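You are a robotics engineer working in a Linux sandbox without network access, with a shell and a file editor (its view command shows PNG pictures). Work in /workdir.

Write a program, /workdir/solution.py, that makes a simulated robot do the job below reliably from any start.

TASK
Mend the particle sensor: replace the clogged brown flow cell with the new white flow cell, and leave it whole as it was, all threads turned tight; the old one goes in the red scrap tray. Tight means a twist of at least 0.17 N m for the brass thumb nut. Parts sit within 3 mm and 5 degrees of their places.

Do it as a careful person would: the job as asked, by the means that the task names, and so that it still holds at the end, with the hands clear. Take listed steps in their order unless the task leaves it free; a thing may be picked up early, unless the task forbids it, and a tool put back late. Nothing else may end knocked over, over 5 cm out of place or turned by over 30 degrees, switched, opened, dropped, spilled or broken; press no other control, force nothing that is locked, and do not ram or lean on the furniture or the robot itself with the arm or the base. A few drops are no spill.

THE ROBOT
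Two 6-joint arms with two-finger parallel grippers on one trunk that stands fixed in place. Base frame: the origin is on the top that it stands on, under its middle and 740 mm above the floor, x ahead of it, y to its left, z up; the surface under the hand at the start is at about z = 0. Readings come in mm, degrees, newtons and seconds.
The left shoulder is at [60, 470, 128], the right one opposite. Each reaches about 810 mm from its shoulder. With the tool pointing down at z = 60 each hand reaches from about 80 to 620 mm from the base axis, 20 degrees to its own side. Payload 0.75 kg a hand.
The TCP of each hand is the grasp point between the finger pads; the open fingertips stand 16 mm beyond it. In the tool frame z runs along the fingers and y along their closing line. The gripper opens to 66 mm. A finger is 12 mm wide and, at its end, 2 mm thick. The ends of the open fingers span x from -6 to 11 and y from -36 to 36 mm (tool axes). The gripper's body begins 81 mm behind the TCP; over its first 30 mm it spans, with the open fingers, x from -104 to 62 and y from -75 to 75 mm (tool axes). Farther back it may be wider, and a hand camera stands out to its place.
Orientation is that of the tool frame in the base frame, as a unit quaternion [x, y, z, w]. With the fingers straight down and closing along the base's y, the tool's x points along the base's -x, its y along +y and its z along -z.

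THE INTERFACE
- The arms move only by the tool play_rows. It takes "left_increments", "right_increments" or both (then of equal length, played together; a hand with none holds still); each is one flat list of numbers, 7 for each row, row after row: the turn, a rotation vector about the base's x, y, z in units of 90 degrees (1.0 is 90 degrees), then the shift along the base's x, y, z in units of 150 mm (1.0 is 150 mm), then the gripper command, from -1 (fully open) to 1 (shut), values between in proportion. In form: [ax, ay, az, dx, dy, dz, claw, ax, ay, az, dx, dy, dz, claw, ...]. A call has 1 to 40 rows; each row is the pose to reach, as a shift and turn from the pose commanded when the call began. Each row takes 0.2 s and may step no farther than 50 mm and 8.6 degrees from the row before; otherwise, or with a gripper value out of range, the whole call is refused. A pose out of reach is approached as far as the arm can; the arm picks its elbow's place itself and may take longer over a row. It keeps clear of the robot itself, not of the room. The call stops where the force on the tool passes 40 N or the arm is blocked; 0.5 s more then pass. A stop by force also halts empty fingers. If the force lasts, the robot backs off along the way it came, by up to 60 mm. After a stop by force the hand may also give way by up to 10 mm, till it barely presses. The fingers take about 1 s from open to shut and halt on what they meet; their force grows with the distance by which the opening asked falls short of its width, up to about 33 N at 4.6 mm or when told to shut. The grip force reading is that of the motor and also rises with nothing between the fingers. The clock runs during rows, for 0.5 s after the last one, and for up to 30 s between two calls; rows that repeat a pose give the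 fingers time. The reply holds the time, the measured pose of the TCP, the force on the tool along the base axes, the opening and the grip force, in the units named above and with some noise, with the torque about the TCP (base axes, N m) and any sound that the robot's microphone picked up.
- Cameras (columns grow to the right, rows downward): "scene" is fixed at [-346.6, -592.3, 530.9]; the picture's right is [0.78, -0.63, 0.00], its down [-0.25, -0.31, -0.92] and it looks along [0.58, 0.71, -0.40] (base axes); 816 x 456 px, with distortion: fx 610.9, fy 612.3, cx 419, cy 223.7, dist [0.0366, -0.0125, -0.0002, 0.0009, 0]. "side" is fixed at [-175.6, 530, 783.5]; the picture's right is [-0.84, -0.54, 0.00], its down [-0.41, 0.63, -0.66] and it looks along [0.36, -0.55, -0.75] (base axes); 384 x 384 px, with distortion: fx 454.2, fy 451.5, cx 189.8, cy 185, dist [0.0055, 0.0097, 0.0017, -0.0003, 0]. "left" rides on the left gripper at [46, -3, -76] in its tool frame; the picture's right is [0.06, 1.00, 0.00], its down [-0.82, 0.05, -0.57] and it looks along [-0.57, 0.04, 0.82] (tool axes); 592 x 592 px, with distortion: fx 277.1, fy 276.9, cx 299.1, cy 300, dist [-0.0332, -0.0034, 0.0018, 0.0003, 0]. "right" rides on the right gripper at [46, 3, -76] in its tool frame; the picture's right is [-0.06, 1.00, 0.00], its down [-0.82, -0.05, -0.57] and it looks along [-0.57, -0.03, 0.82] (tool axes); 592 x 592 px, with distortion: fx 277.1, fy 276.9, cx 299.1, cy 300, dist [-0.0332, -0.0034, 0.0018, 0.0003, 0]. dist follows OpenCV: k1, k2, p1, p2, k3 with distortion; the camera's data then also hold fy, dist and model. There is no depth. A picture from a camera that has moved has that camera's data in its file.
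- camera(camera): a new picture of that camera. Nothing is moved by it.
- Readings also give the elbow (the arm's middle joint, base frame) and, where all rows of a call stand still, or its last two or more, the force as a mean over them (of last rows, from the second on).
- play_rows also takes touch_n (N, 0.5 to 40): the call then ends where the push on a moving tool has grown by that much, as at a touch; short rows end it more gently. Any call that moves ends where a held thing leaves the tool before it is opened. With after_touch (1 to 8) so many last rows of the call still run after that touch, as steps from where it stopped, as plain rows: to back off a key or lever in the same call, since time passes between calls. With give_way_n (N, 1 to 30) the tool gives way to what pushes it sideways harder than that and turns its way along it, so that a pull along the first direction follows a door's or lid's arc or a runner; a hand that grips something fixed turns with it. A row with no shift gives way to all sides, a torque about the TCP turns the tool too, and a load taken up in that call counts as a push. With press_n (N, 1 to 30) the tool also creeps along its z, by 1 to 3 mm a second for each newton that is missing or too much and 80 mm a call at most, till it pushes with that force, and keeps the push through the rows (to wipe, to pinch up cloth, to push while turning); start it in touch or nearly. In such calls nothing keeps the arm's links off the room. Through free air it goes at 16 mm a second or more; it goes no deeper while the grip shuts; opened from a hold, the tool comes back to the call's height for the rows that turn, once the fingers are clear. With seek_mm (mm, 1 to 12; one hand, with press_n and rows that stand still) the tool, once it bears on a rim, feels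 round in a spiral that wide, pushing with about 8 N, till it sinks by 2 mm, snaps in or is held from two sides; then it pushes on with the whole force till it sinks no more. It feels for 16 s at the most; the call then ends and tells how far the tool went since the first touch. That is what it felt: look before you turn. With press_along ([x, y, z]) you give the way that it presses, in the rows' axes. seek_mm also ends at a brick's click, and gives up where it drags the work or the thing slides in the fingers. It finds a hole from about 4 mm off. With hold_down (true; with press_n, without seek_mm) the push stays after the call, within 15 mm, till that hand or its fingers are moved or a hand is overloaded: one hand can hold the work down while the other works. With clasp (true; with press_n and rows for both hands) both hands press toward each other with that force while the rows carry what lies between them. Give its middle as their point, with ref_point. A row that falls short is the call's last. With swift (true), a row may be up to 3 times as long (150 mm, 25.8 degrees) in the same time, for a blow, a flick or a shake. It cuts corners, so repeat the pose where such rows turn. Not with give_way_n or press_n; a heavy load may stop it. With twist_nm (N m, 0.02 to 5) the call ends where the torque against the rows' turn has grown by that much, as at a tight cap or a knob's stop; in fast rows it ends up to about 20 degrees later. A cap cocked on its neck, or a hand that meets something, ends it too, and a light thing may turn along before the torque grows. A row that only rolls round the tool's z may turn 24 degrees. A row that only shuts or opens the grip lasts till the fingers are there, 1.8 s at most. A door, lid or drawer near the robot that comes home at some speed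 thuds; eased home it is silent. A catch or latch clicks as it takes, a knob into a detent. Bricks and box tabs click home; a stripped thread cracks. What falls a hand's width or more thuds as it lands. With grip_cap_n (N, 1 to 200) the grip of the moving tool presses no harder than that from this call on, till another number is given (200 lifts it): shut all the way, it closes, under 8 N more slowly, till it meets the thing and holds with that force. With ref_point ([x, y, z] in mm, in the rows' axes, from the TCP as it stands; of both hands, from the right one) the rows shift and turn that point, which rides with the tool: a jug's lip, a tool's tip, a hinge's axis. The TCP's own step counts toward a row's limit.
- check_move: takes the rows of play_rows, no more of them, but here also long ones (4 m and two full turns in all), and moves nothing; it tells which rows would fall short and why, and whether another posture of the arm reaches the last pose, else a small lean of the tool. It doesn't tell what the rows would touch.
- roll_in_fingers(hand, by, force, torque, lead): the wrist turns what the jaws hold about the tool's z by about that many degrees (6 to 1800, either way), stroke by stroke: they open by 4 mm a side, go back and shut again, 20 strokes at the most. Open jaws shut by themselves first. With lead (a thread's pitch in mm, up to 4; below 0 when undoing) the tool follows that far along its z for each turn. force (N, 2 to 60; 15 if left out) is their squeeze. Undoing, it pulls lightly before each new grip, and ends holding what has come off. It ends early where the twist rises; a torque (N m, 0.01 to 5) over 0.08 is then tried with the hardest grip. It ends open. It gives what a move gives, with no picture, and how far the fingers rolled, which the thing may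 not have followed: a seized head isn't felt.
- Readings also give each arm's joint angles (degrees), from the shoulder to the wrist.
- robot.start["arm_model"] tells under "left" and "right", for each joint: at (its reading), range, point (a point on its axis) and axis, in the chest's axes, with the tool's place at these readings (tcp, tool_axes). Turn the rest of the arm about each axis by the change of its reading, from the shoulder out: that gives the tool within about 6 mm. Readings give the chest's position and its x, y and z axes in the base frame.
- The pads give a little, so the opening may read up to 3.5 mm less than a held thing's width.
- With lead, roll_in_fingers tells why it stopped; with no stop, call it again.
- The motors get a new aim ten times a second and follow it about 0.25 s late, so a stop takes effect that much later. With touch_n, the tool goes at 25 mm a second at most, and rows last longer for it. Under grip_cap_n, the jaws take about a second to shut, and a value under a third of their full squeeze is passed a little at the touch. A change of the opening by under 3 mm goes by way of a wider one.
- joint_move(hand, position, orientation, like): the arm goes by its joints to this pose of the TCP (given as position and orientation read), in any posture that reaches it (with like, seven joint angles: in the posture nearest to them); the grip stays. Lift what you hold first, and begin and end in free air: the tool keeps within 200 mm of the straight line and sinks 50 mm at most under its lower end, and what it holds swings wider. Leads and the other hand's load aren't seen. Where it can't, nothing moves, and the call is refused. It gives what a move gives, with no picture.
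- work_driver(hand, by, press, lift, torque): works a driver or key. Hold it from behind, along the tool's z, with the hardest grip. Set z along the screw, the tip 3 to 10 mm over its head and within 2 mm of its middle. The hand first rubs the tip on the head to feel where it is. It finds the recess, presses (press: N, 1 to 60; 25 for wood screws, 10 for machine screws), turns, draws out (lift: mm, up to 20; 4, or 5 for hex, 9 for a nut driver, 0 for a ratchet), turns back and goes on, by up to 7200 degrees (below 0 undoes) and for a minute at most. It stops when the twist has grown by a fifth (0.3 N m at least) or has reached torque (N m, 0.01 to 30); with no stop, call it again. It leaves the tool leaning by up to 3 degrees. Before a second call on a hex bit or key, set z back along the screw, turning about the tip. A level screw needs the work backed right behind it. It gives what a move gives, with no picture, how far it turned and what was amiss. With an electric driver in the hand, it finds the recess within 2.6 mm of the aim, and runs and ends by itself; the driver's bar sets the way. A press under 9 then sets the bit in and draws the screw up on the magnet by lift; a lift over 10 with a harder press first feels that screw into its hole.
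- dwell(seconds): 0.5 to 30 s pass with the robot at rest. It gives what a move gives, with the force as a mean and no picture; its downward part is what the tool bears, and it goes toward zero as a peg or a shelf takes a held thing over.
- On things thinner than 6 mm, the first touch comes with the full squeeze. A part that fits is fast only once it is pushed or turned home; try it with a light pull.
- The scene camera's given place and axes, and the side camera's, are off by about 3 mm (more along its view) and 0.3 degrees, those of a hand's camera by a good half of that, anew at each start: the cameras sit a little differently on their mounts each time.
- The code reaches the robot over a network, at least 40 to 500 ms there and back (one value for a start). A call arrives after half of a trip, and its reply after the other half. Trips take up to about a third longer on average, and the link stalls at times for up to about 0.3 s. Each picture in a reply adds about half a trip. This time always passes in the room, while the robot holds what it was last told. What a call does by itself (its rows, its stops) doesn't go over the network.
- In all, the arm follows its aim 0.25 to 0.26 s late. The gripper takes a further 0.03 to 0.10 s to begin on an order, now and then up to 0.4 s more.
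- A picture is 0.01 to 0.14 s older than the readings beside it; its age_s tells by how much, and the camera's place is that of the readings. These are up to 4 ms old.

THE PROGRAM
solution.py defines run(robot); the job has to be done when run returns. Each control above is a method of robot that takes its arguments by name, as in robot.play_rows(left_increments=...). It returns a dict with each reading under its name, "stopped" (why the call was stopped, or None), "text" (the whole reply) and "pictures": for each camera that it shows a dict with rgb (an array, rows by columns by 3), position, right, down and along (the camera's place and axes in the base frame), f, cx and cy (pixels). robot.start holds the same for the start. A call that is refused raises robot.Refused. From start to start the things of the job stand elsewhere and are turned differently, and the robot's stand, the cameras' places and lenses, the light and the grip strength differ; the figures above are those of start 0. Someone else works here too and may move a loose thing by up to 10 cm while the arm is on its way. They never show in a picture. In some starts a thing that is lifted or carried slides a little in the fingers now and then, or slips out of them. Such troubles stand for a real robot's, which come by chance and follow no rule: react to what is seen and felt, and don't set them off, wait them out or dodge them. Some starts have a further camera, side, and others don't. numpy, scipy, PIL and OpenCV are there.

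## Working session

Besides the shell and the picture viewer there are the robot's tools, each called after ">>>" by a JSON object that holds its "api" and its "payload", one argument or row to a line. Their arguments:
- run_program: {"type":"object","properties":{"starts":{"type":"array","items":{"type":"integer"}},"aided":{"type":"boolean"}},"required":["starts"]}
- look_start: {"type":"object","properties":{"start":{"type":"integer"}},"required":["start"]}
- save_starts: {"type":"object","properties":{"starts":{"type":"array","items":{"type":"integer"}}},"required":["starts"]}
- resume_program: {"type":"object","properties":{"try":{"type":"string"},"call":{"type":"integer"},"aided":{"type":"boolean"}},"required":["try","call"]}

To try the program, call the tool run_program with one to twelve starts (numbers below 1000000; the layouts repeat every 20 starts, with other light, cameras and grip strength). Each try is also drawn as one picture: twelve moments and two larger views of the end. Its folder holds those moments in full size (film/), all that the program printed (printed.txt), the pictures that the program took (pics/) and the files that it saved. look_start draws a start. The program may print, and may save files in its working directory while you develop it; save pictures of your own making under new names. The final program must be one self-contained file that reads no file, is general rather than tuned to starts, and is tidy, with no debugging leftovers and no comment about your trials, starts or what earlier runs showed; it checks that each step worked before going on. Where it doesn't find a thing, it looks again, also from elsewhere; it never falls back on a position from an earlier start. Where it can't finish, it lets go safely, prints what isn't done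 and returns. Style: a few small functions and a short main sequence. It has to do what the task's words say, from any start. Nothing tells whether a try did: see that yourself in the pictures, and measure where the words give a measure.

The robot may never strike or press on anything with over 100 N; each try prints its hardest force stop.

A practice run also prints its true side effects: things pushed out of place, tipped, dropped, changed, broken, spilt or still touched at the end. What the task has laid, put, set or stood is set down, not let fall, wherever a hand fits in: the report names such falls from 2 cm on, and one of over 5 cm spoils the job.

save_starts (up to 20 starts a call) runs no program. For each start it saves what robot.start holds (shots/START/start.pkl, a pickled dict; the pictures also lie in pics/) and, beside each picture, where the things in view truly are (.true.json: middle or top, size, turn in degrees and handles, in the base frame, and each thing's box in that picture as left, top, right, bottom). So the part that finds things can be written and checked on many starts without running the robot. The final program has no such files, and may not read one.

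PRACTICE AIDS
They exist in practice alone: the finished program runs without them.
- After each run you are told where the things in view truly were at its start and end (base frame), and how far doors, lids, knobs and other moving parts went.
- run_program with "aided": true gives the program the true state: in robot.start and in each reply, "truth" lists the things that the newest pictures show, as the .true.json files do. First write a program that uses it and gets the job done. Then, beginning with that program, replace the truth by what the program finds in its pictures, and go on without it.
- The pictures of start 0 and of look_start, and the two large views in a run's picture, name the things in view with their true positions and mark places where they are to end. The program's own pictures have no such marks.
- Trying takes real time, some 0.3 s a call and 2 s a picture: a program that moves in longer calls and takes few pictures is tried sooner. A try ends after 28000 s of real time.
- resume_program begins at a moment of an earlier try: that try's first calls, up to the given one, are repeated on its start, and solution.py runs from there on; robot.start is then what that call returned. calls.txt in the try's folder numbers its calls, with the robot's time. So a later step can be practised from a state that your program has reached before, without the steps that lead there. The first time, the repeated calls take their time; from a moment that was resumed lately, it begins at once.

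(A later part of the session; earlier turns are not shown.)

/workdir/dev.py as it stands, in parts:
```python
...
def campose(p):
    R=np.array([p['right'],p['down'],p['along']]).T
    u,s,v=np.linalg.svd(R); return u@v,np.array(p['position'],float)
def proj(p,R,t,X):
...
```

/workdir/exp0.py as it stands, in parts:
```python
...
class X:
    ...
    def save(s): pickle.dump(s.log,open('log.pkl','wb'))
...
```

View /workdir/v/m.png

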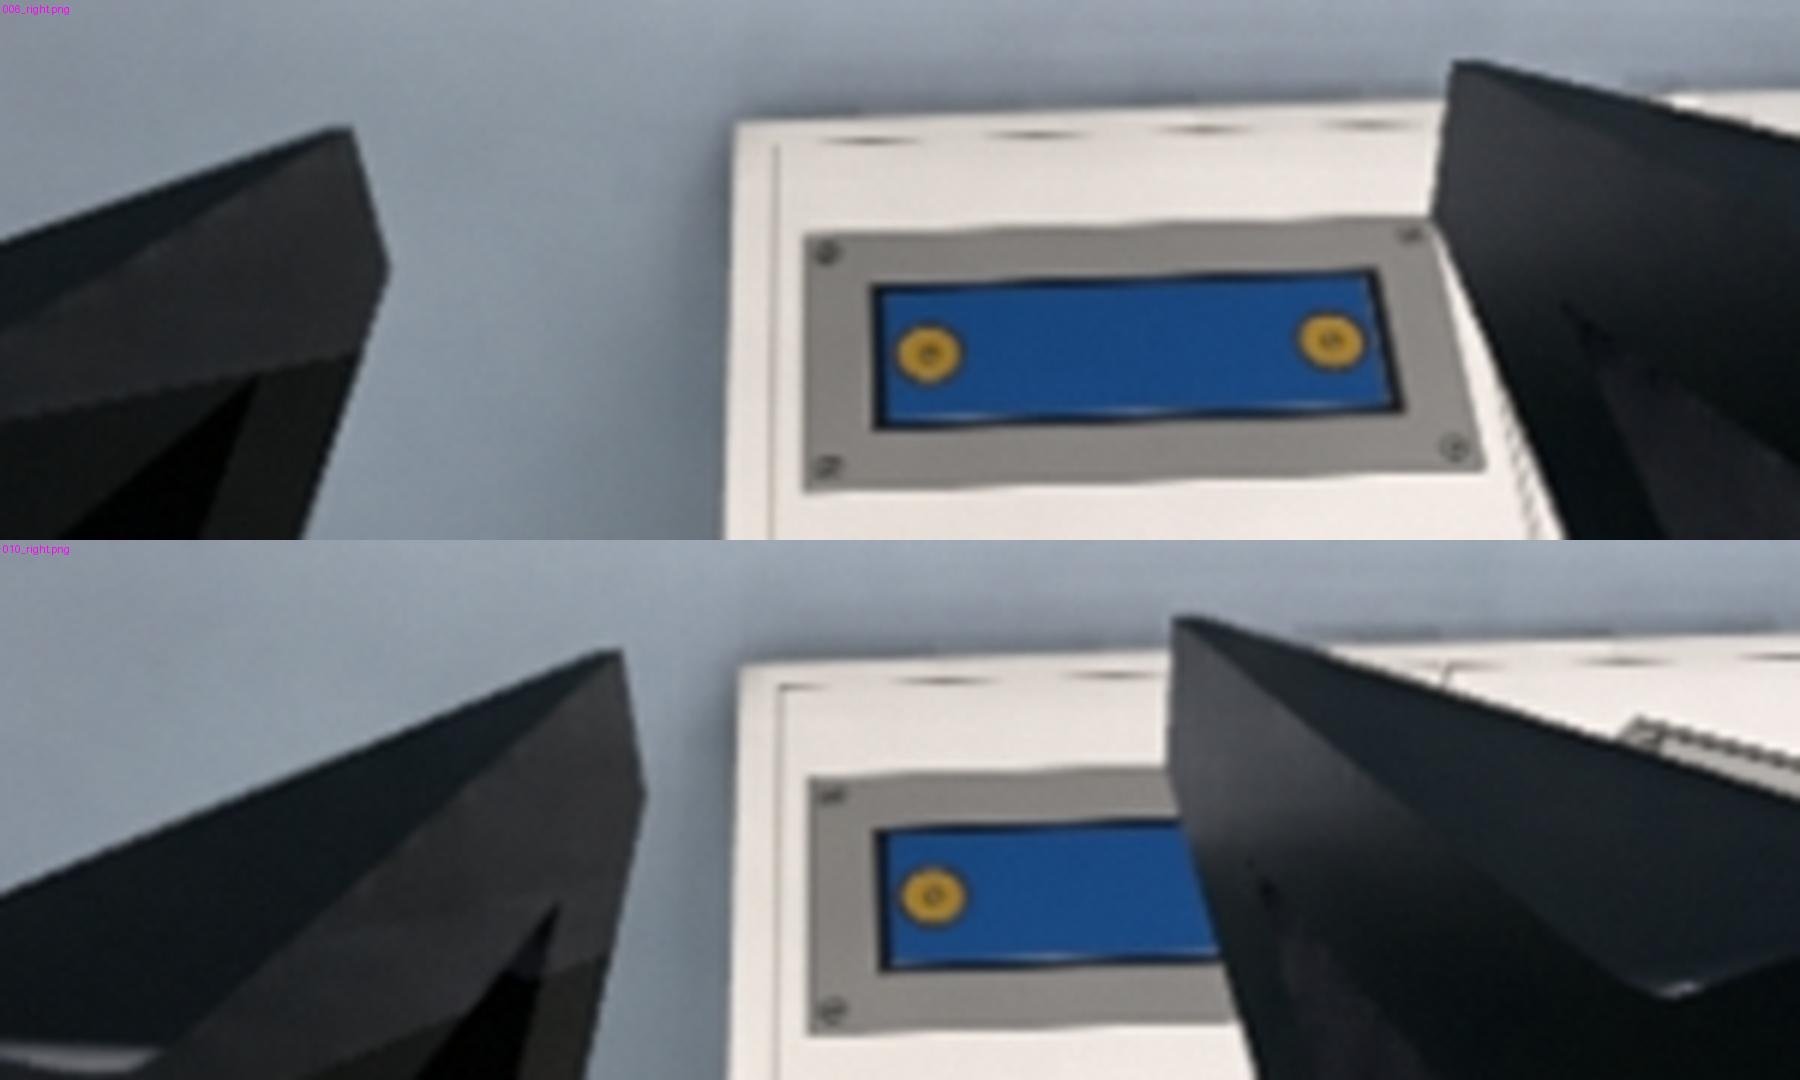

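```bash
cd /workdir; cat > vis.py <<'EOF'
import numpy as np
import cv2
from scipy.spatial.transform import Rotation as Rot


def frame(p=(0, 0, 0), turn=(0, 0, 0)):
    """4x4 pose from a position (mm) and a rotation vector (degrees)."""
    T = np.eye(4)
    T[:3, :3] = Rot.from_rotvec(turn, degrees=True).as_matrix()
    T[:3, 3] = p
    return T


def inv(T):
    U = np.eye(4)
    U[:3, :3] = T[:3, :3].T
    U[:3, 3] = -U[:3, :3] @ T[:3, 3]
    return U


def apply(T, X):
    return np.asarray(X, float) @ T[:3, :3].T + T[:3, 3]


def nudged(T, d):
    """T shifted by d[:3] and turned by d[3:] about its own origin, in the outer axes."""
    U = frame(T[:3, 3] + d[:3], d[3:])
    U[:3, :3] = U[:3, :3] @ T[:3, :3]
    return U


def gap_between(A, B):
    """The nudge that takes pose B to pose A."""
    return np.r_[A[:3, 3] - B[:3, 3], Rot.from_matrix(A[:3, :3] @ B[:3, :3].T).as_rotvec(degrees=True)]


class Box:
    def __init__(self, x, y, z, weight=1.0):
        self.lo, self.hi = np.array([x, y, z], float).T
        self.weight = weight

    def edges(self, eye, step):
        """Points, directions and weights of the edges that face the eye."""
        out, ends = [], (self.lo, self.hi)
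        for a in range(3):
            b, c = (a + 1) % 3, (a + 2) % 3
            for i in (0, 1):
                for j in (0, 1):
                    over = [(eye[b] - ends[i][b]) * (2 * i - 1), (eye[c] - ends[j][c]) * (2 * j - 1)]
                    if max(over) <= 0:
                        continue
                    n = max(2, int((self.hi[a] - self.lo[a]) / step))
                    P = np.zeros((n, 3))
                    P[:, a] = np.linspace(self.lo[a], self.hi[a], 2 * n + 1)[1::2]
                    P[:, b], P[:, c] = ends[i][b], ends[j][c]
                    far2 = ((P - eye) ** 2).sum(1)
                    widths = [over[0] * (self.hi[c] - self.lo[c]) / far2, over[1] * (self.hi[b] - self.lo[b]) / far2]
                    thin = np.zeros(n, bool)
                    for w in widths:
                        thin |= (w > 0) & (w < 0.011)
                    crease = min(over) > 0
                    w = np.where(thin, 0.0 if crease else 0.4, 0.6 if crease else 1.0)
                    out.append(np.c_[P, np.tile(np.eye(3)[a], (n, 1)), w * self.weight])
        return np.vstack(out) if out else np.zeros((0, 7))

    def hides(self, eye, X):
        D = X - eye
        D[np.abs(D) < 1e-9] = 1e-9
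        t0, t1 = (self.lo + 0.15 - eye) / D, (self.hi - 0.15 - eye) / D
        near, far = np.minimum(t0, t1).max(1), np.maximum(t0, t1).min(1)
        return (near < far) & (near < 1) & (far > 0)


class Rod:
    """Upright cylinder; of no height, it is a ring drawn on a surface."""

    def __init__(self, x, y, radius, z, weight=1.0):
        self.c, self.r, self.z, self.weight = np.array([x, y], float), radius, z, weight

    def edges(self, eye, step):
        n = max(12, int(2 * np.pi * self.r / step))
        a = np.arange(n) * 2 * np.pi / n
        u = np.c_[np.cos(a), np.sin(a)]
        ring, along = self.c + self.r * u, np.c_[-u[:, 1], u[:, 0], np.zeros(n)]
        front = ((eye[:2] - ring) * u).sum(1) > 0
        z0, z1 = self.z
        top, foot = (z1, z0) if eye[2] > z1 else (z0, z1)
        out = [np.c_[ring, np.full(n, top), along, np.full(n, self.weight)]]
        d = eye[:2] - self.c
        if z1 > z0 and np.hypot(*d) > self.r:
            out.append(np.c_[ring, np.full(n, foot), along, np.full(n, 0.5 * self.weight)][front])
            zs = np.arange(z0 + step / 2, z1, step)
            for side in (-1, 1):
                b = np.arctan2(d[1], d[0]) + side * np.arccos(self.r / np.hypot(*d))
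                p = self.c + self.r * np.array([np.cos(b), np.sin(b)])
                out.append(np.c_[np.tile(p, (len(zs), 1)), zs, np.tile([0, 0, 1, self.weight], (len(zs), 1))])
        return np.vstack(out)

    def hides(self, eye, X):
        if self.z[1] <= self.z[0]:
            return np.zeros(len(X), bool)
        D = X - eye
        D[np.abs(D) < 1e-9] = 1e-9
        t0, t1 = (self.z[0] + 0.15 - eye[2]) / D[:, 2], (self.z[1] - 0.15 - eye[2]) / D[:, 2]
        near, far = np.clip(np.minimum(t0, t1), 0, 1), np.clip(np.maximum(t0, t1), 0, 1)
        o = eye[:2] - self.c
        t = np.clip(-(D[:, :2] @ o) / (D[:, :2] ** 2).sum(1), near, far)
        return (near < far) & (np.linalg.norm(o + t[:, None] * D[:, :2], axis=1) < self.r - 0.15)


class View:
    """A picture with its camera's pose and the pixels that the fingers leave free."""

    def __init__(self, pic):
        self.rgb = np.asarray(pic["rgb"])
        self.img = cv2.GaussianBlur(self.rgb.astype(np.float32), (0, 0), 0.6)
        self.f = np.array([pic["f"], pic.get("fy", pic["f"])], float)
        self.c = np.array([pic["cx"], pic["cy"]], float)
        self.dist = np.array(pic.get("dist", np.zeros(5)), float)
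        self.T = frame(pic["position"])
        self.T[:3, :3] = Rot.from_matrix(np.array([pic["right"], pic["down"], pic["along"]]).T).as_matrix()
        self.free = np.ones(self.rgb.shape[:2], np.uint8)

    def project(self, X):
        Y = (np.atleast_2d(X) - self.T[:3, 3]) @ self.T[:3, :3]
        x, y = (Y[:, :2] / np.maximum(Y[:, 2:], 1e-3)).T
        k1, k2, p1, p2, k3 = self.dist
        r2 = np.minimum(x * x + y * y, 3.5)
        g = 1 + r2 * (k1 + r2 * (k2 + r2 * k3))
        xy = np.clip(x * y, -2, 2)
        uv = np.c_[x * g + 2 * p1 * xy + p2 * (r2 + 2 * np.minimum(x * x, r2)),
                   y * g + 2 * p2 * xy + p1 * (r2 + 2 * np.minimum(y * y, r2))]
        return np.clip(uv * self.f + self.c, -5e3, 5e3)

    def rays(self, uv):
        K = np.array([[self.f[0], 0, self.c[0]], [0, self.f[1], self.c[1]], [0, 0, 1]])
        n = cv2.undistortPoints(np.array(uv, float).reshape(-1, 1, 2), K, self.dist).reshape(-1, 2)
        return np.c_[n, np.ones(len(n))] @ self.T[:3, :3].T

    def on_level(self, uv, z):
        d = self.rays(uv)
        return self.T[:3, 3] + d * ((z - self.T[2, 3]) / d[:, 2])[:, None]

    def sees(self, uv, margin=3):
        h, w = self.free.shape
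        ok = (uv >= margin).all(1) & (uv[:, 0] < w - 1 - margin) & (uv[:, 1] < h - 1 - margin)
        ok[ok] = self.free[np.rint(uv[ok, 1]).astype(int), np.rint(uv[ok, 0]).astype(int)] > 0
        return ok

    def sample(self, uv):
        uv = np.asarray(uv, np.float32)
        return cv2.remap(self.img, uv[..., 0], uv[..., 1], cv2.INTER_CUBIC, borderMode=cv2.BORDER_REPLICATE)


def visible_edges(view, shape, T, others=(), pixels=4.0):
    """Edge samples (point, direction, weight; in the shape's frame) that the view can see."""
    eye = apply(inv(T), view.T[:3, 3])
    step = pixels * np.linalg.norm(eye - np.clip(eye, [-30, -30, 0], [30, 30, 60])) / view.f[0]
    E = np.vstack([s.edges(eye, step) for s in shape])
    E = E[(E[:, 6] > 0) & view.sees(view.project(apply(T, E[:, :3])))]
    for solids, U in [(shape, T), *others]:
        back = inv(U)
        for s in solids:
            E = E[~s.hides(apply(back, view.T[:3, 3]), apply(back @ T, E[:, :3]))]
    return E


def edge_pixels(view, E, T):
    """Where the samples fall in the picture, and the normals of their edges there."""
    uv = view.project(apply(T, E[:, :3]))
    t = view.project(apply(T, E[:, :3] + 0.2 * E[:, 3:6])) - uv
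    t /= np.linalg.norm(t, axis=1, keepdims=True) + 1e-9
    return uv, np.c_[-t[:, 1], t[:, 0]]


def find_edges(view, uv, normal, reach, least=5.0):
    """For each sample, the offset along its normal of the likeliest colour step, and its strength."""
    s = np.arange(-reach - 1.5, reach + 1.6, 0.5)
    along = np.c_[normal[:, 1], -normal[:, 0]]
    line = uv[:, None] + s[None, :, None] * normal[:, None]
    profile = sum(view.sample(line + k * along[:, None]) for k in (-1.2, 0, 1.2)) / 3
    g = np.linalg.norm(profile[:, 2:] - profile[:, :-2], axis=2)
    s = s[2:-2]
    a, b, c = g[:, :-2], g[:, 1:-1], g[:, 2:]
    score = np.where((b >= a) & (b > c) & (b > least), np.sqrt(b) * np.exp(-0.7 * (s / reach) ** 2), 0)
    i, k = np.arange(len(uv)), score.argmax(1)
    a, b, c = a[i, k], b[i, k], c[i, k]
    return s[k] + 0.25 * (a - c) / np.minimum(a - 2 * b + c, -1e-6), np.where(score[i, k] > 0, b, 0)


def fit_pose(view, shape, T, spread, others=(), reaches=(6, 4, 2.5, 2), prior=None):
    """Lay the shape's edges on the picture's, from pose T on. spread: doubt about the prior (6 sigmas or a
    covariance). Gives the pose, the share of edges found, and the covariance."""
    spread = np.asarray(spread, float)
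    firm = np.linalg.inv(np.diag(spread ** 2) if spread.ndim == 1 else spread)
    prior = T if prior is None else prior
    for reach in reaches:
        E = visible_edges(view, shape, T, others)
        if len(E) < 12:
            return T, 0.0, np.linalg.inv(firm)
        uv, normal = edge_pixels(view, E, T)
        off, strength = find_edges(view, uv, normal, reach)
        goal = uv + off[:, None] * normal
        trust = E[:, 6] * np.minimum(strength / 25, 1)
        J = np.stack([((view.project(apply(nudged(T, 0.01 * d), E[:, :3])) - uv) * normal).sum(1) / 0.01
                      for d in np.eye(6)], 1)
        for width in np.linspace(0.5 * reach, 0.25 * reach, 5):
            miss = ((goal - view.project(apply(T, E[:, :3]))) * normal).sum(1)
            w = trust / (1 + (miss / width) ** 2) ** 2
            H = J.T @ (J * w[:, None]) + firm
            T = nudged(T, np.linalg.solve(H, J.T @ (w * miss) + firm @ gap_between(prior, T)))
    found = (strength > 0) & (np.abs(miss) < 1.0)
    return T, float(E[found, 6].sum() / E[:, 6].sum()), np.linalg.inv(H)
EOF
cat >> dev.py <<'EOF'
from vis import *
def overlay(view,items,out=None,crop=None,s=3):
    im=view.rgb.copy(); x0,y0,x1,y1=crop or (0,0,im.shape[1],im.shape[0])
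    im=im.copy(); im[view.free==0]=im[view.free==0]//2+np.array([60,0,60],np.uint8)
    im=cv2.resize(im[y0:y1,x0:x1],None,fx=s,fy=s,interpolation=cv2.INTER_CUBIC)
    for k,(shape,T) in enumerate(items):
        E=visible_edges(view,shape,T,[o for j,o in enumerate(items) if j!=k])
        if not len(E): continue
        uv,n=edge_pixels(view,E,T); off,st=find_edges(view,uv,n,2)
        for p,o,t in zip(uv,off,st):
            c=(0,255,0) if t>0 and abs(o)<1 else (255,0,0)
            cv2.circle(im,tuple(np.rint(((p-[x0,y0]+.5)*s-.5)*8).astype(int).tolist()),8,c,-1,cv2.LINE_AA,3)
    if out: Image.fromarray(im).save(out)
    return im
def grid(ims,cols,out):
    h=max(i.shape[0] for i in ims);w=max(i.shape[1] for i in ims)
    W=np.zeros((h*((len(ims)+cols-1)//cols),w*min(cols,len(ims)),3),np.uint8)
    for k,i in enumerate(ims): W[(k//cols)*h:(k//cols)*h+i.shape[0],(k%cols)*w:(k%cols)*w+i.shape[1]]=i
    Image.fromarray(W).save(out)
EOF
python3 -c "
from dev import *
L=pickle.load(open('runs/003_start0/log.pkl','rb'))
P=[l for l in L if l['tag']=='pic' and l['h']=='right']
v=View(P[0]['pic']); v.T=frame([46,2.5,-75.2],[-26.8,-28.56,90.27])
def tri(obs):
    f=lambda X:np.concatenate([v.project([X[0],sg*(g/2+X[1]),X[2]])[0]-uv for g,sg,uv in obs])
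    s=least_squares(f,[5,0,0]);print(s.x,s.fun)
z=lambda x,y:np.array([x/6+149.5,y/6+224.5])
tri([(66,-1,z(351,127)),(66,1,z(1454,61)),(32.6,-1,z(622,110)),(32.6,1,z(1174,77))])
tri([(66,-1,z(389,268)),(66,1,z(1431,217)),(32.6,-1,z(646,255)),(32.6,1,z(1167,235))])
tri([(66,-1,z(330,127)),(66,1,z(1478,61)),(32.6,-1,z(600,110)),(32.6,1,z(1198,76))])
tri([(12.9,-1,(52,307)),(0,-1,(106,304)),(12.9,1,(527,284)),(0,1,(474,286))])
tri([(66,-1,(137,510)),(32.6,-1,(204,512)),(66,1,(488,500)),(32.6,1,(417,505))])
tri([(66,-1,(84,588)),(32.6,-1,(170,590)),(66,1,(546,582)),(32.6,1,(456,590))])
tri([(23.2,-1,(120,306)),(0,-1,(184,300)),(23.2,1,(485,288)),(0,1,(412,290))])
"

```

```text
[ 6.63  0.28 18.62] [ 0.16 -0.21  0.29  0.27  0.21 -0.17  0.11  0.07]
[-3.46  0.16 18.46] [ 0.39  0.68  0.56 -0.2   0.49  0.4   0.17 -0.94]
[ 6.53  1.72 18.89] [ 0.06 -0.03  0.1   0.03  0.08  0.01  0.03 -0.03]
[ 29.63  19.75 -50.8 ] [ 2.82  0.24  1.83  0.33  5.59 -0.87 -1.48 -0.09]
[-30.8    8.88 -51.11] [-0.13 -0.2  -0.65 -1.68 -0.24  1.49 -0.38  0.41]
[-23.48   9.35 -66.71] [ 0.52 -0.45 -1.62  2.88 -0.09 -1.52 -1.16 -0.82]
[ 19.6   19.75 -36.31] [-2.8  -0.73 -3.4   1.92 -5.06 -0.92 -0.79  0.35]
```

```bash
cd /workdir; cat >> vis.py <<'EOF'


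class Wire:
    """Straight edges between pairs of points; they hide nothing."""

    def __init__(self, *pairs):
        self.pairs = np.array(pairs, float)

    def edges(self, eye, step):
        out = []
        for a, b in self.pairs:
            length = np.linalg.norm(b - a)
            t = np.linspace(0, 1, 2 * max(2, int(length / step)) + 1)[1::2, None]
            out.append(np.c_[a + t * (b - a), np.tile(np.r_[(b - a) / length, 1], (len(t), 1))])
        return np.vstack(out)

    def hides(self, eye, X):
        return np.zeros(len(X), bool)


def edge_maps(view):
    """How strong an edge lies near each pixel, for eight directions of its normal."""
    if not hasattr(view, "maps"):
        gx, gy = (cv2.Sobel(view.img, cv2.CV_32F, i, 1 - i, scale=1 / 8) for i in (1, 0))
        xx, xy, yy = (gx * gx).sum(2), (gx * gy).sum(2), (gy * gy).sum(2)
        size, angle = np.sqrt(xx + yy), 0.5 * np.arctan2(2 * xy, xx - yy)
        size = np.clip((size - 3) / 12, 0, 1) * view.free
        view.maps = np.stack([cv2.GaussianBlur(size * np.cos(angle - k * np.pi / 8) ** 16, (0, 0), 1.3)
                              for k in range(8)])
    return view.maps


def search_pose(view, shape, guesses, pixels, others=(), keep=4):
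    """The best poses among the guesses, each slid across the picture by up to so many pixels."""
    maps, found = edge_maps(view), []
    h, w = maps.shape[1:]
    slide = np.arange(-pixels, pixels + 1, 2)
    for T in guesses:
        E = visible_edges(view, shape, T, others, pixels=7)
        if len(E) < 8:
            continue
        uv, normal = edge_pixels(view, E, T)
        k = np.rint(np.arctan2(normal[:, 1], normal[:, 0]) * 8 / np.pi).astype(int) % 8
        u, v = (np.clip(np.rint(uv[:, i, None]).astype(int) + slide, 0, n - 1) for i, n in ((0, w), (1, h)))
        score = np.tensordot(E[:, 6], maps[k[:, None, None], v[:, :, None], u[:, None, :]], 1) / E[:, 6].sum()
        j, i = np.unravel_index(score.argmax(), score.shape)
        found.append((score[j, i], T, uv.mean(0), np.array([slide[i], slide[j]])))
    poses = []
    for _, T, middle, shift in sorted(found, key=lambda f: -f[0])[:keep]:
        a, b = (d / np.linalg.norm(d) for d in view.rays([middle, middle + shift]))
        swing = frame(view.T[:3, 3], np.degrees(np.cross(a, b))) @ frame(-view.T[:3, 3])
        poses.append(swing @ T)
    return poses
EOF
cat > t1.py <<'EOF'
from dev import *
import time
L=pickle.load(open('runs/003_start0/log.pkl','rb'))
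P=[l for l in L if l['tag']=='pic']
def tool(l):
    T=frame(l['r'][l['h']+'_position']);T[:3,:3]=Rot.from_quat(l['r'][l['h']+'_orientation']).as_matrix();return T
def mask(v,Tt,gap):
    for sg in (-1,1):
        pts=np.array([(6.6,0,18.6),(6.6,2,18.9),(19.6,19.75,-36),(30,19.75,-50.8),(30,80,-50.8),(-23.5,80,-66.7),(-23.5,9,-66.7),(-31,8,-51),(-3.5,0,18.5)])
        pts[:,1]=sg*(pts[:,1]+gap/2)
        pts=np.vstack([np.linspace(a,b,8) for a,b in zip(pts,np.roll(pts,-1,0))])
        uv=np.rint(v.project(apply(Tt,pts))).astype(np.int32)
        cv2.fillPoly(v.free,[uv],0); cv2.polylines(v.free,[uv],True,0,9)
def sensor(d):
    px,py,pz,bx,by,bz,hx,hy,hz=d
    return [Box((-px,px),(-py,py),(0,pz)),Box((-bx,bx),(-by,by),(pz,bz)),Box((-hx,hx),(-hy,hy),(bz,hz)),Rod(0,74,12.5,(hz,hz+15),0.3),Rod(0,-74,12.5,(hz,hz+15),0.3)]
if __name__=='__main__':
  S=sensor([55,121,5,31,94,30,28,90,88]); T0=frame([195,0,0]); ims=[];res=[]
  for l in P:
    if l['r'][l['h']+'_finger_gap']<60: continue
    t=time.time()
    v=View(l['pic']); mask(v,tool(l),66)
    G=[nudged(T0,np.array([0,0,dz,0,0,a])) for dz in (-15,-7,0,7,15) for a in (-4,-2,0,2,4)]
    best=max((fit_pose(v,S,T,[30,30,30,8,8,8]) for T in search_pose(v,S,G,40)),key=lambda r:r[1])
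    Tc=T0@inv(best[0])@v.T
    print(l['h'],gap_between(Tc@inv(v.T)@tool(l),tool(l)),round(best[1],2),np.sqrt(np.diag(best[2])),round(time.time()-t,2))
    v.T=Tc; res.append((l,Tc,best[1])); ims.append(overlay(v,[(S,T0)],crop=(0,0,592,340),s=1))
  grid(ims[:24],4,'v/m.png'); pickle.dump(res,open('v/res1.pkl','wb'))
EOF
python3 t1.py
```

```text
right [-4.3  -3.07  6.58  1.22  3.14 -0.89] 0.91 [0.25 0.63 1.03 0.36 0.19 0.17] 0.9
right [-4.33 -3.18  6.75  1.22  3.14 -0.86] 0.92 [0.25 0.62 1.03 0.35 0.19 0.17] 0.83
right [-0.92 -5.67  6.31  0.29  3.43 -1.4 ] 0.85 [0.07 0.14 0.26 0.14 0.1  0.05] 0.99
right [-1.02 -4.66  6.76 -0.16  3.25 -1.46] 0.84 [0.08 0.14 0.31 0.12 0.11 0.05] 0.94
right [-3.61 -5.82  8.09  0.1   1.59 -1.38] 0.83 [0.12 0.15 0.32 0.11 0.08 0.06] 0.95
right [-1.19 -4.83  6.84 -0.17  3.23 -1.44] 0.86 [0.08 0.14 0.31 0.12 0.1  0.05] 1.15
right [-0.93 -6.23  6.45  0.32  3.34 -1.38] 0.86 [0.07 0.14 0.26 0.14 0.09 0.05] 0.96
right [-0.36 -5.2   5.86  0.31  3.52 -1.37] 0.86 [0.08 0.13 0.26 0.13 0.1  0.05] 0.97
right [-0.1  -4.67  5.95  0.41  3.39 -1.25] 0.97 [0.07 0.1  0.17 0.1  0.06 0.05] 0.83
right [-0.36 -5.34  5.98  0.31  3.47 -1.36] 0.86 [0.08 0.13 0.26 0.13 0.11 0.05] 1.01
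right [-0.93 -6.32  6.5   0.42  3.36 -1.4 ] 0.83 [0.07 0.14 0.25 0.14 0.09 0.05] 0.98
right [-2.77 -3.98  6.71 -0.02  3.04 -2.22] 0.81 [0.06 0.12 0.29 0.08 0.07 0.04] 1.01
right [-2.21 -4.26  7.03 -0.03  3.29 -1.49] 0.86 [0.09 0.13 0.3  0.13 0.1  0.06] 0.95
right [-2.07 -2.76  3.13 -0.02  3.44 -2.3 ] 0.87 [0.37 0.29 1.2  0.78 0.14 0.26] 0.91
right [-2.96 -4.05  4.62  1.04  3.28 -2.01] 0.88 [0.08 0.28 0.27 0.17 0.06 0.07] 0.92
right [ 1.22 -0.41  8.59 -0.69  4.14 -1.45] 0.83 [0.09 0.17 0.51 0.14 0.08 0.06] 0.95
right [-3.26 -5.38  5.03 -0.15  2.69 -2.19] 0.82 [0.1  0.11 0.26 0.09 0.09 0.06] 1.03
right [-1.62 -4.15  6.66  0.07  3.42 -2.04] 0.82 [0.07 0.12 0.2  0.1  0.08 0.05] 1.17
right [-2.51 -3.77  7.07 -0.15  3.06 -1.65] 0.86 [0.08 0.19 0.57 0.12 0.1  0.06] 0.95
right [-2.48 -3.76  6.65 -0.1   3.18 -1.89] 0.85 [0.07 0.09 0.26 0.08 0.08 0.05] 0.98
right [-1.67 -4.61  9.41 -0.29  3.53 -1.25] 0.85 [0.26 0.17 0.53 0.2  0.28 0.16] 0.87
right [-0.66 -6.18  6.56  0.49  3.3  -1.5 ] 0.8 [0.07 0.11 0.18 0.11 0.08 0.04] 1.04
right [-0.77 -4.09  6.31 -0.12  3.48 -1.76] 0.71 [0.06 0.12 0.17 0.14 0.08 0.04] 0.99
right [-1.94 -3.68  6.59 -0.26  3.25 -1.89] 0.74 [0.06 0.11 0.18 0.1  0.07 0.04] 1.02
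right [-1.14 -5.05  5.88  0.15  3.36 -1.7 ] 0.84 [0.06 0.1  0.17 0.11 0.08 0.04] 0.99
left [-2.69  7.74  3.19  1.18  0.94 -0.15] 0.84 [0.42 0.78 1.57 0.57 0.29 0.29] 0.74
left [-2.67  7.45  3.51  1.19  0.94 -0.12] 0.85 [0.42 0.78 1.56 0.57 0.28 0.3 ] 0.66
left [ 4.33  6.74  1.4   2.06  0.82 -0.22] 0.82 [0.07 0.12 0.23 0.13 0.09 0.04] 0.86
left [ 4.76  6.44  1.1   1.79  0.92 -0.19] 0.85 [0.08 0.14 0.22 0.13 0.09 0.04] 0.81
left [ 1.34  5.16 -8.22  1.75 -1.18 -0.17] 0.75 [0.08 0.27 0.22 0.22 0.06 0.06] 0.86
left [ 4.92  6.89  0.73  1.68  0.98 -0.2 ] 0.86 [0.08 0.14 0.21 0.14 0.09 0.04] 0.93
left [ 5.18  7.28  1.01  1.86  1.02 -0.22] 0.81 [0.07 0.12 0.2  0.12 0.08 0.04] 0.89
left [ 4.81  7.35  1.43  2.15  0.81 -0.19] 0.85 [0.07 0.12 0.29 0.12 0.1  0.04] 0.91
left [ 0.55 16.27  7.95  1.87 -1.3  -0.09] 0.71 [0.07 0.29 0.28 0.21 0.08 0.06] 0.91
left [ 5.08  7.34  1.29  2.13  0.82 -0.19] 0.84 [0.07 0.13 0.3  0.12 0.1  0.04] 0.9
left [ 4.92  7.39  0.95  1.81  1.07 -0.22] 0.8 [0.07 0.11 0.19 0.12 0.08 0.04] 1.0
left [ 2.23  6.6   7.16  2.02 -0.02 -0.24] 0.81 [0.05 0.16 0.71 0.09 0.1  0.04] 0.98
left [ 3.57  7.03  2.71  2.17  0.75 -0.15] 0.85 [0.09 0.14 0.28 0.13 0.1  0.06] 0.93
left [ 4.84  7.66 -0.99  1.87  0.89 -0.19] 0.89 [0.27 0.49 1.11 0.56 0.14 0.16] 0.83
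left [ 2.84  8.16 -0.15  1.11  1.02 -0.25] 0.83 [0.08 0.25 0.28 0.16 0.06 0.07] 0.82
left [ 5.67  3.62  2.62  3.15  1.84 -0.82] 0.83 [0.09 0.16 0.45 0.14 0.08 0.06] 0.85
left [3.51 7.   2.59 2.3  0.37 0.2 ] 0.82 [0.08 0.12 0.29 0.09 0.08 0.05] 0.87
left [ 3.71  6.54  3.45  2.32  0.76 -0.15] 0.85 [0.08 0.17 0.57 0.12 0.1  0.07] 0.76
left [ 2.78  8.04  0.15  1.91  0.69 -0.37] 0.79 [0.08 0.12 0.17 0.14 0.07 0.05] 0.92
left [ 3.46  6.84  3.02  2.3   0.65 -0.26] 0.84 [0.07 0.11 0.33 0.09 0.08 0.05] 0.87
left [ 3.16  6.05  3.81  2.38  0.64 -0.13] 0.79 [0.25 0.19 0.44 0.18 0.26 0.13] 0.82
left [ 4.19  8.98  1.8   1.3   0.65 -0.16] 0.74 [0.06 0.13 0.2  0.12 0.07 0.04] 1.04
left [ 3.7   8.44  1.41  1.64  0.67 -0.16] 0.76 [0.05 0.14 0.19 0.12 0.06 0.03] 0.99
left [ 3.76  6.77  1.29  2.17  0.72 -0.26] 0.75 [0.05 0.1  0.16 0.09 0.06 0.04] 0.82
left [ 3.72  6.3   1.3   2.19  0.67 -0.25] 0.74 [0.06 0.12 0.18 0.13 0.06 0.04] 0.77
```

View /workdir/v/m.png

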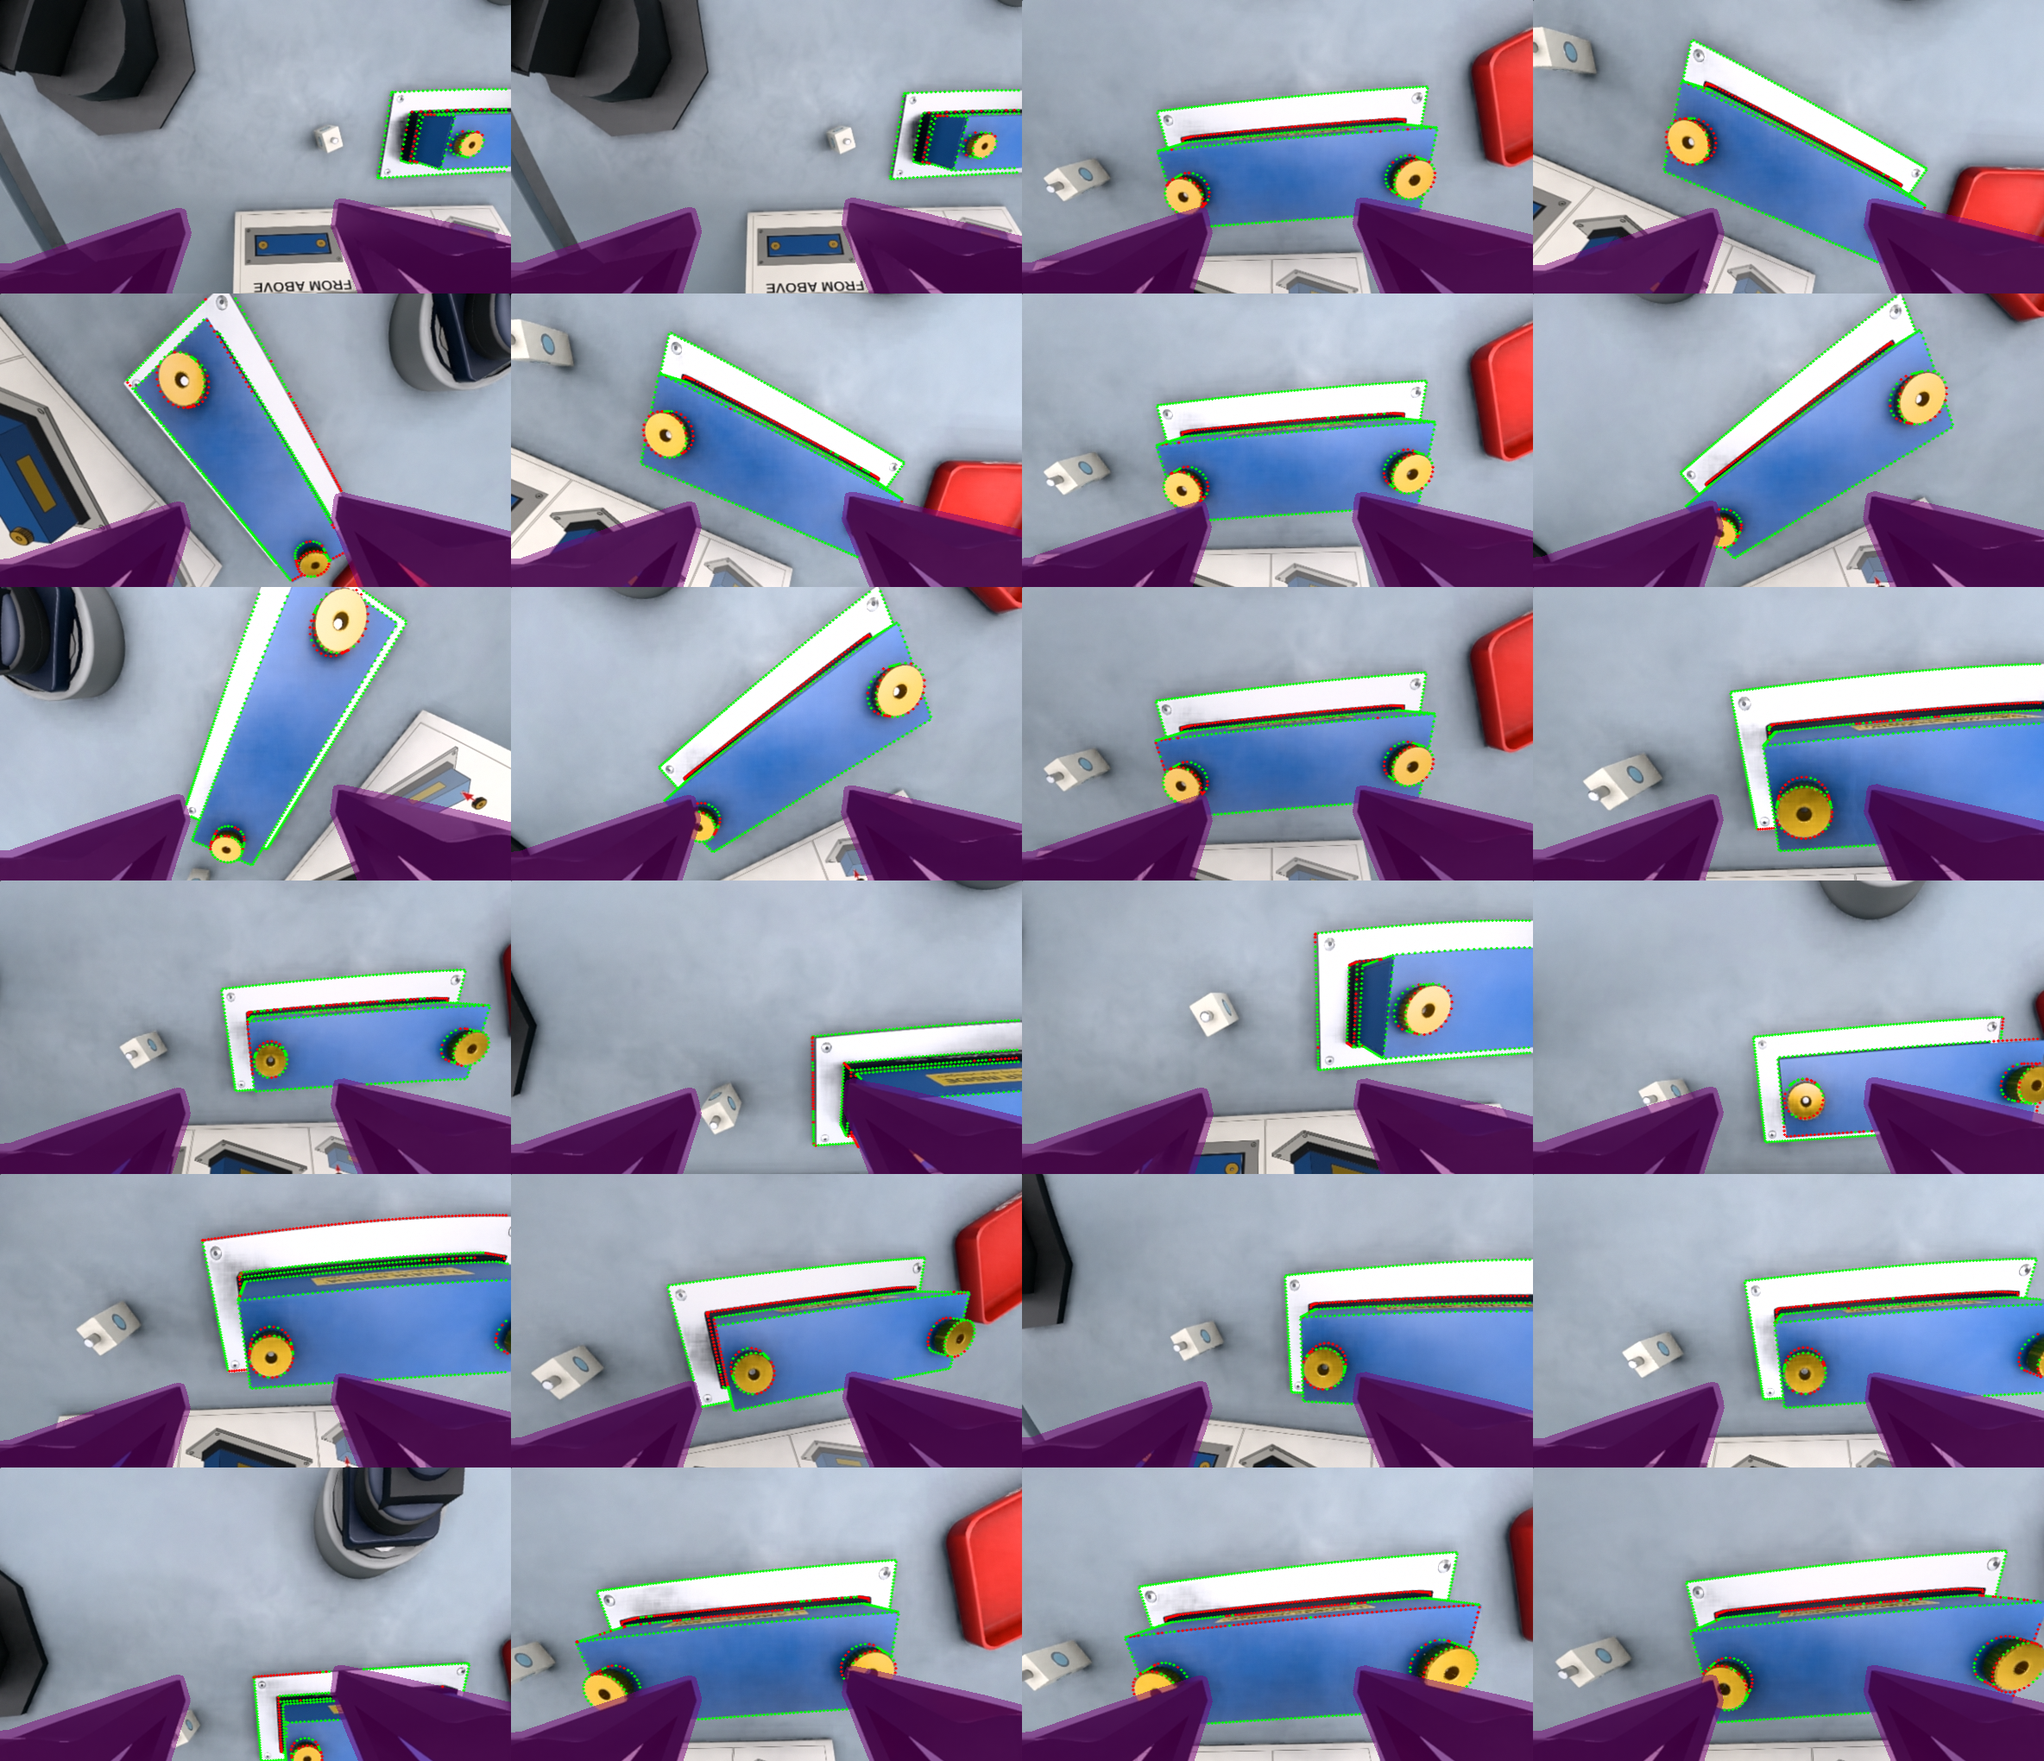

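```bash
cd /workdir; cat >> dev.py <<'EOF'
def bbox(s):
    if isinstance(s,Box): return s.lo,s.hi
    if isinstance(s,Wire): return s.pairs[0,0],s.pairs[0,1]
    return np.r_[s.c-s.r,s.z[0]],np.r_[s.c+s.r,s.z[1]]
def bundle(views,Ts,make,d,free,reaches=(4,3,2,2),intr=False,spread=(30,30,30,8,8,8),others=None,verbose=True):
    """views with object poses Ts; make(dict)->shape"""
    d=dict(d);Ts=[T.copy() for T in Ts];T0=[T.copy() for T in Ts]
    firm=np.diag(1/np.array(spread,float)**2)
    for reach in reaches:
        S=make(d);obs=[]
        for iv,(v,T) in enumerate(zip(views,Ts)):
            Es=[];idx=[]
            for k,s in enumerate(S):
                E=visible_edges(v,[s],T,[([o for o in S if o is not s],T)]+(others[iv] if others else []),pixels=3) if len(s.edges(apply(inv(T),v.T[:3,3]),2)) else np.zeros((0,7))
                Es.append(E);idx+=[k]*len(E)
            E=np.vstack(Es);idx=np.array(idx)
            B=np.array([bbox(s) for s in S]);sz=B[idx,1]-B[idx,0]
            fr=(E[:,:3]-B[idx,0])/np.where(np.abs(sz)>1e-9,sz,1)
            uv,n=edge_pixels(v,E,T);off,st=find_edges(v,uv,n,reach)
            obs.append((idx,fr,uv+off[:,None]*n,n,E[:,6]*np.minimum(st/25,1)))
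        def res(i,T,B):
            idx,fr,g,n,w=obs[i]
            return ((g-views[i].project(apply(T,B[idx,0]+fr*(B[idx,1]-B[idx,0]))))*n).sum(1)
        for it in range(4):
            B=np.array([bbox(s) for s in make(d)]);Bs=[np.array([bbox(s) for s in make({**d,k:d[k]+.01})]) for k in free]
            m=len(free)+(5 if intr else 0);H=np.eye(m)*1e-2;b=np.zeros(m);keep=[];allr=[]
            for i,T in enumerate(Ts):
                r=res(i,T,B);w=obs[i][4]/(1+(r/(0.3*reach))**2)**2;allr.append(r)
                Jp=np.stack([(r-res(i,nudged(T,.01*e),B))/.01 for e in np.eye(6)],1)
                Jd=[(r-res(i,T,Bk))/.01 for Bk in Bs]
                if intr:
                    v=views[i]
                    for a,e in [('f',[.1,.1]),('c',[.1,0]),('c',[0,.1]),('dist',[1e-4,0,0,0,0]),('dist',[0,1e-4,0,0,0])]:
                        o=getattr(v,a);setattr(v,a,o+e);Jd.append((r-res(i,T,B))/.1);setattr(v,a,o)
                Jd=np.stack(Jd,1)
                Ai=np.linalg.inv(Jp.T@(Jp*w[:,None])+firm);C=Jp.T@(Jd*w[:,None]);bp=Jp.T@(w*r)+firm@gap_between(T0[i],T)
                H+=Jd.T@(Jd*w[:,None])-C.T@Ai@C;b+=Jd.T@(w*r)-C.T@Ai@bp;keep.append((Ai,C,bp))
            x=np.linalg.solve(H,b)
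            for k,dx in zip(free,x): d[k]+=dx
            if intr:
                for v in views: v.f=v.f+x[-5];v.c=v.c+x[-4:-2];v.dist=v.dist+np.r_[x[-2:]*1e-3,0,0,0]
            Ts=[nudged(T,Ai@(bp-C@x)) for T,(Ai,C,bp) in zip(Ts,keep)]
        r=np.concatenate(allr);ww=np.concatenate([o[4] for o in obs])
        if verbose: print('reach',reach,'med',np.median(np.abs(r[ww>.3])).round(3),{k:round(float(d[k]),2) for k in free},(views[0].f,views[0].c,views[0].dist*1e3) if intr else '')
    if verbose: print('sd',np.sqrt(np.diag(np.linalg.inv(H)))*.3)
    return d,Ts
EOF
cat > t2.py <<'EOF'
from t1 import *
res=pickle.load(open('v/res1.pkl','rb'))
views=[];Ts=[]
for l,Tc,sh in res:
    if sh<0.77: continue
    v=View(l['pic']); mask(v,tool(l),66); v.T=Tc; views.append(v);Ts.append(frame([195,0,0]))
def make(d):
    g=type('',(),d)
    return [Box((-g.px,g.px),(-g.py,g.py),(0,g.pz)),Box((-g.bx,g.bx),(-g.by,g.by),(g.pz,g.bz)),Box((-g.hx,g.hx),(-g.hy,g.hy),(g.bz,g.hz))]+[Rod(0,s*g.ny,g.nr,(g.hz,g.nz),0.3) for s in (-1,1)]+[Rod(0,s*g.ny,g.hr,(g.nz,g.nz),0.3) for s in (-1,1)]
d=dict(px=55,py=121,pz=5,bx=32,by=94,bz=30,hx=28,hy=90,hz=88,ny=74,nr=12.3,nz=102,hr=3.3)
d1,T1=bundle(views,Ts,make,d,[k for k in d if k not in('hy','hz')])
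d2,T2=bundle(views,T1,make,d1,[k for k in d if k not in('hy','hz')],intr=True)
grid([overlay(views[i],[(make(d1),T1[i])],crop=(180,60,592,310),s=2.2) for i in (10,13,15,16)],2,'v/m.png')
EOF
python3 t2.py
```

```text
reach 4 med 0.17 {'px': 54.1, 'py': 119.23, 'pz': 7.85, 'bx': 31.55, 'by': 95.44, 'bz': 30.01, 'hx': 27.81, 'ny': 74.12, 'nr': 11.99, 'nz': 102.19, 'hr': 3.38} 
reach 3 med 0.155 {'px': 54.01, 'py': 119.05, 'pz': 8.2, 'bx': 31.52, 'by': 95.51, 'bz': 29.96, 'hx': 27.79, 'ny': 74.1, 'nr': 11.82, 'nz': 102.47, 'hr': 3.42} 
reach 2 med 0.145 {'px': 53.96, 'py': 118.95, 'pz': 8.39, 'bx': 31.5, 'by': 95.48, 'bz': 29.98, 'hx': 27.78, 'ny': 74.13, 'nr': 11.72, 'nz': 102.64, 'hr': 3.42} 
reach 2 med 0.143 {'px': 53.95, 'py': 118.93, 'pz': 8.43, 'bx': 31.49, 'by': 95.46, 'bz': 29.99, 'hx': 27.78, 'ny': 74.14, 'nr': 11.69, 'nz': 102.7, 'hr': 3.4} 
sd [0.01 0.02 0.05 0.01 0.02 0.05 0.   0.01 0.01 0.03 0.01]
reach 4 med 0.16 {'px': 54.07, 'py': 119.05, 'pz': 8.0, 'bx': 31.56, 'by': 95.5, 'bz': 29.85, 'hx': 27.8, 'ny': 74.1, 'nr': 11.69, 'nz': 102.81, 'hr': 3.39} (array([278.12, 277.92]), array([298.81, 299.21]), array([-28.99,  -4.86,   1.8 ,   0.3 ,   0.  ]))
reach 3 med 0.151 {'px': 54.06, 'py': 119.0, 'pz': 8.19, 'bx': 31.55, 'by': 95.49, 'bz': 29.93, 'hx': 27.81, 'ny': 74.11, 'nr': 11.68, 'nz': 102.81, 'hr': 3.39} (array([278.28, 278.08]), array([298.69, 298.81]), array([-29.69,  -4.68,   1.8 ,   0.3 ,   0.  ]))
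reach 2 med 0.141 {'px': 54.02, 'py': 118.94, 'pz': 8.36, 'bx': 31.52, 'by': 95.46, 'bz': 30.01, 'hx': 27.81, 'ny': 74.14, 'nr': 11.67, 'nz': 102.79, 'hr': 3.39} (array([278.4, 278.2]), array([298.65, 298.79]), array([-30.72,  -4.35,   1.8 ,   0.3 ,   0.  ]))
reach 2 med 0.14 {'px': 54.01, 'py': 118.92, 'pz': 8.4, 'bx': 31.51, 'by': 95.44, 'bz': 30.04, 'hx': 27.8, 'ny': 74.14, 'nr': 11.67, 'nz': 102.79, 'hr': 3.39} (array([278.38, 278.18]), array([298.65, 298.79]), array([-30.82,  -4.31,   1.8 ,   0.3 ,   0.  ]))
sd [0.01 0.02 0.06 0.01 0.02 0.05 0.01 0.01 0.01 0.03 0.01 0.17 0.07 0.21 0.27 0.11]
```

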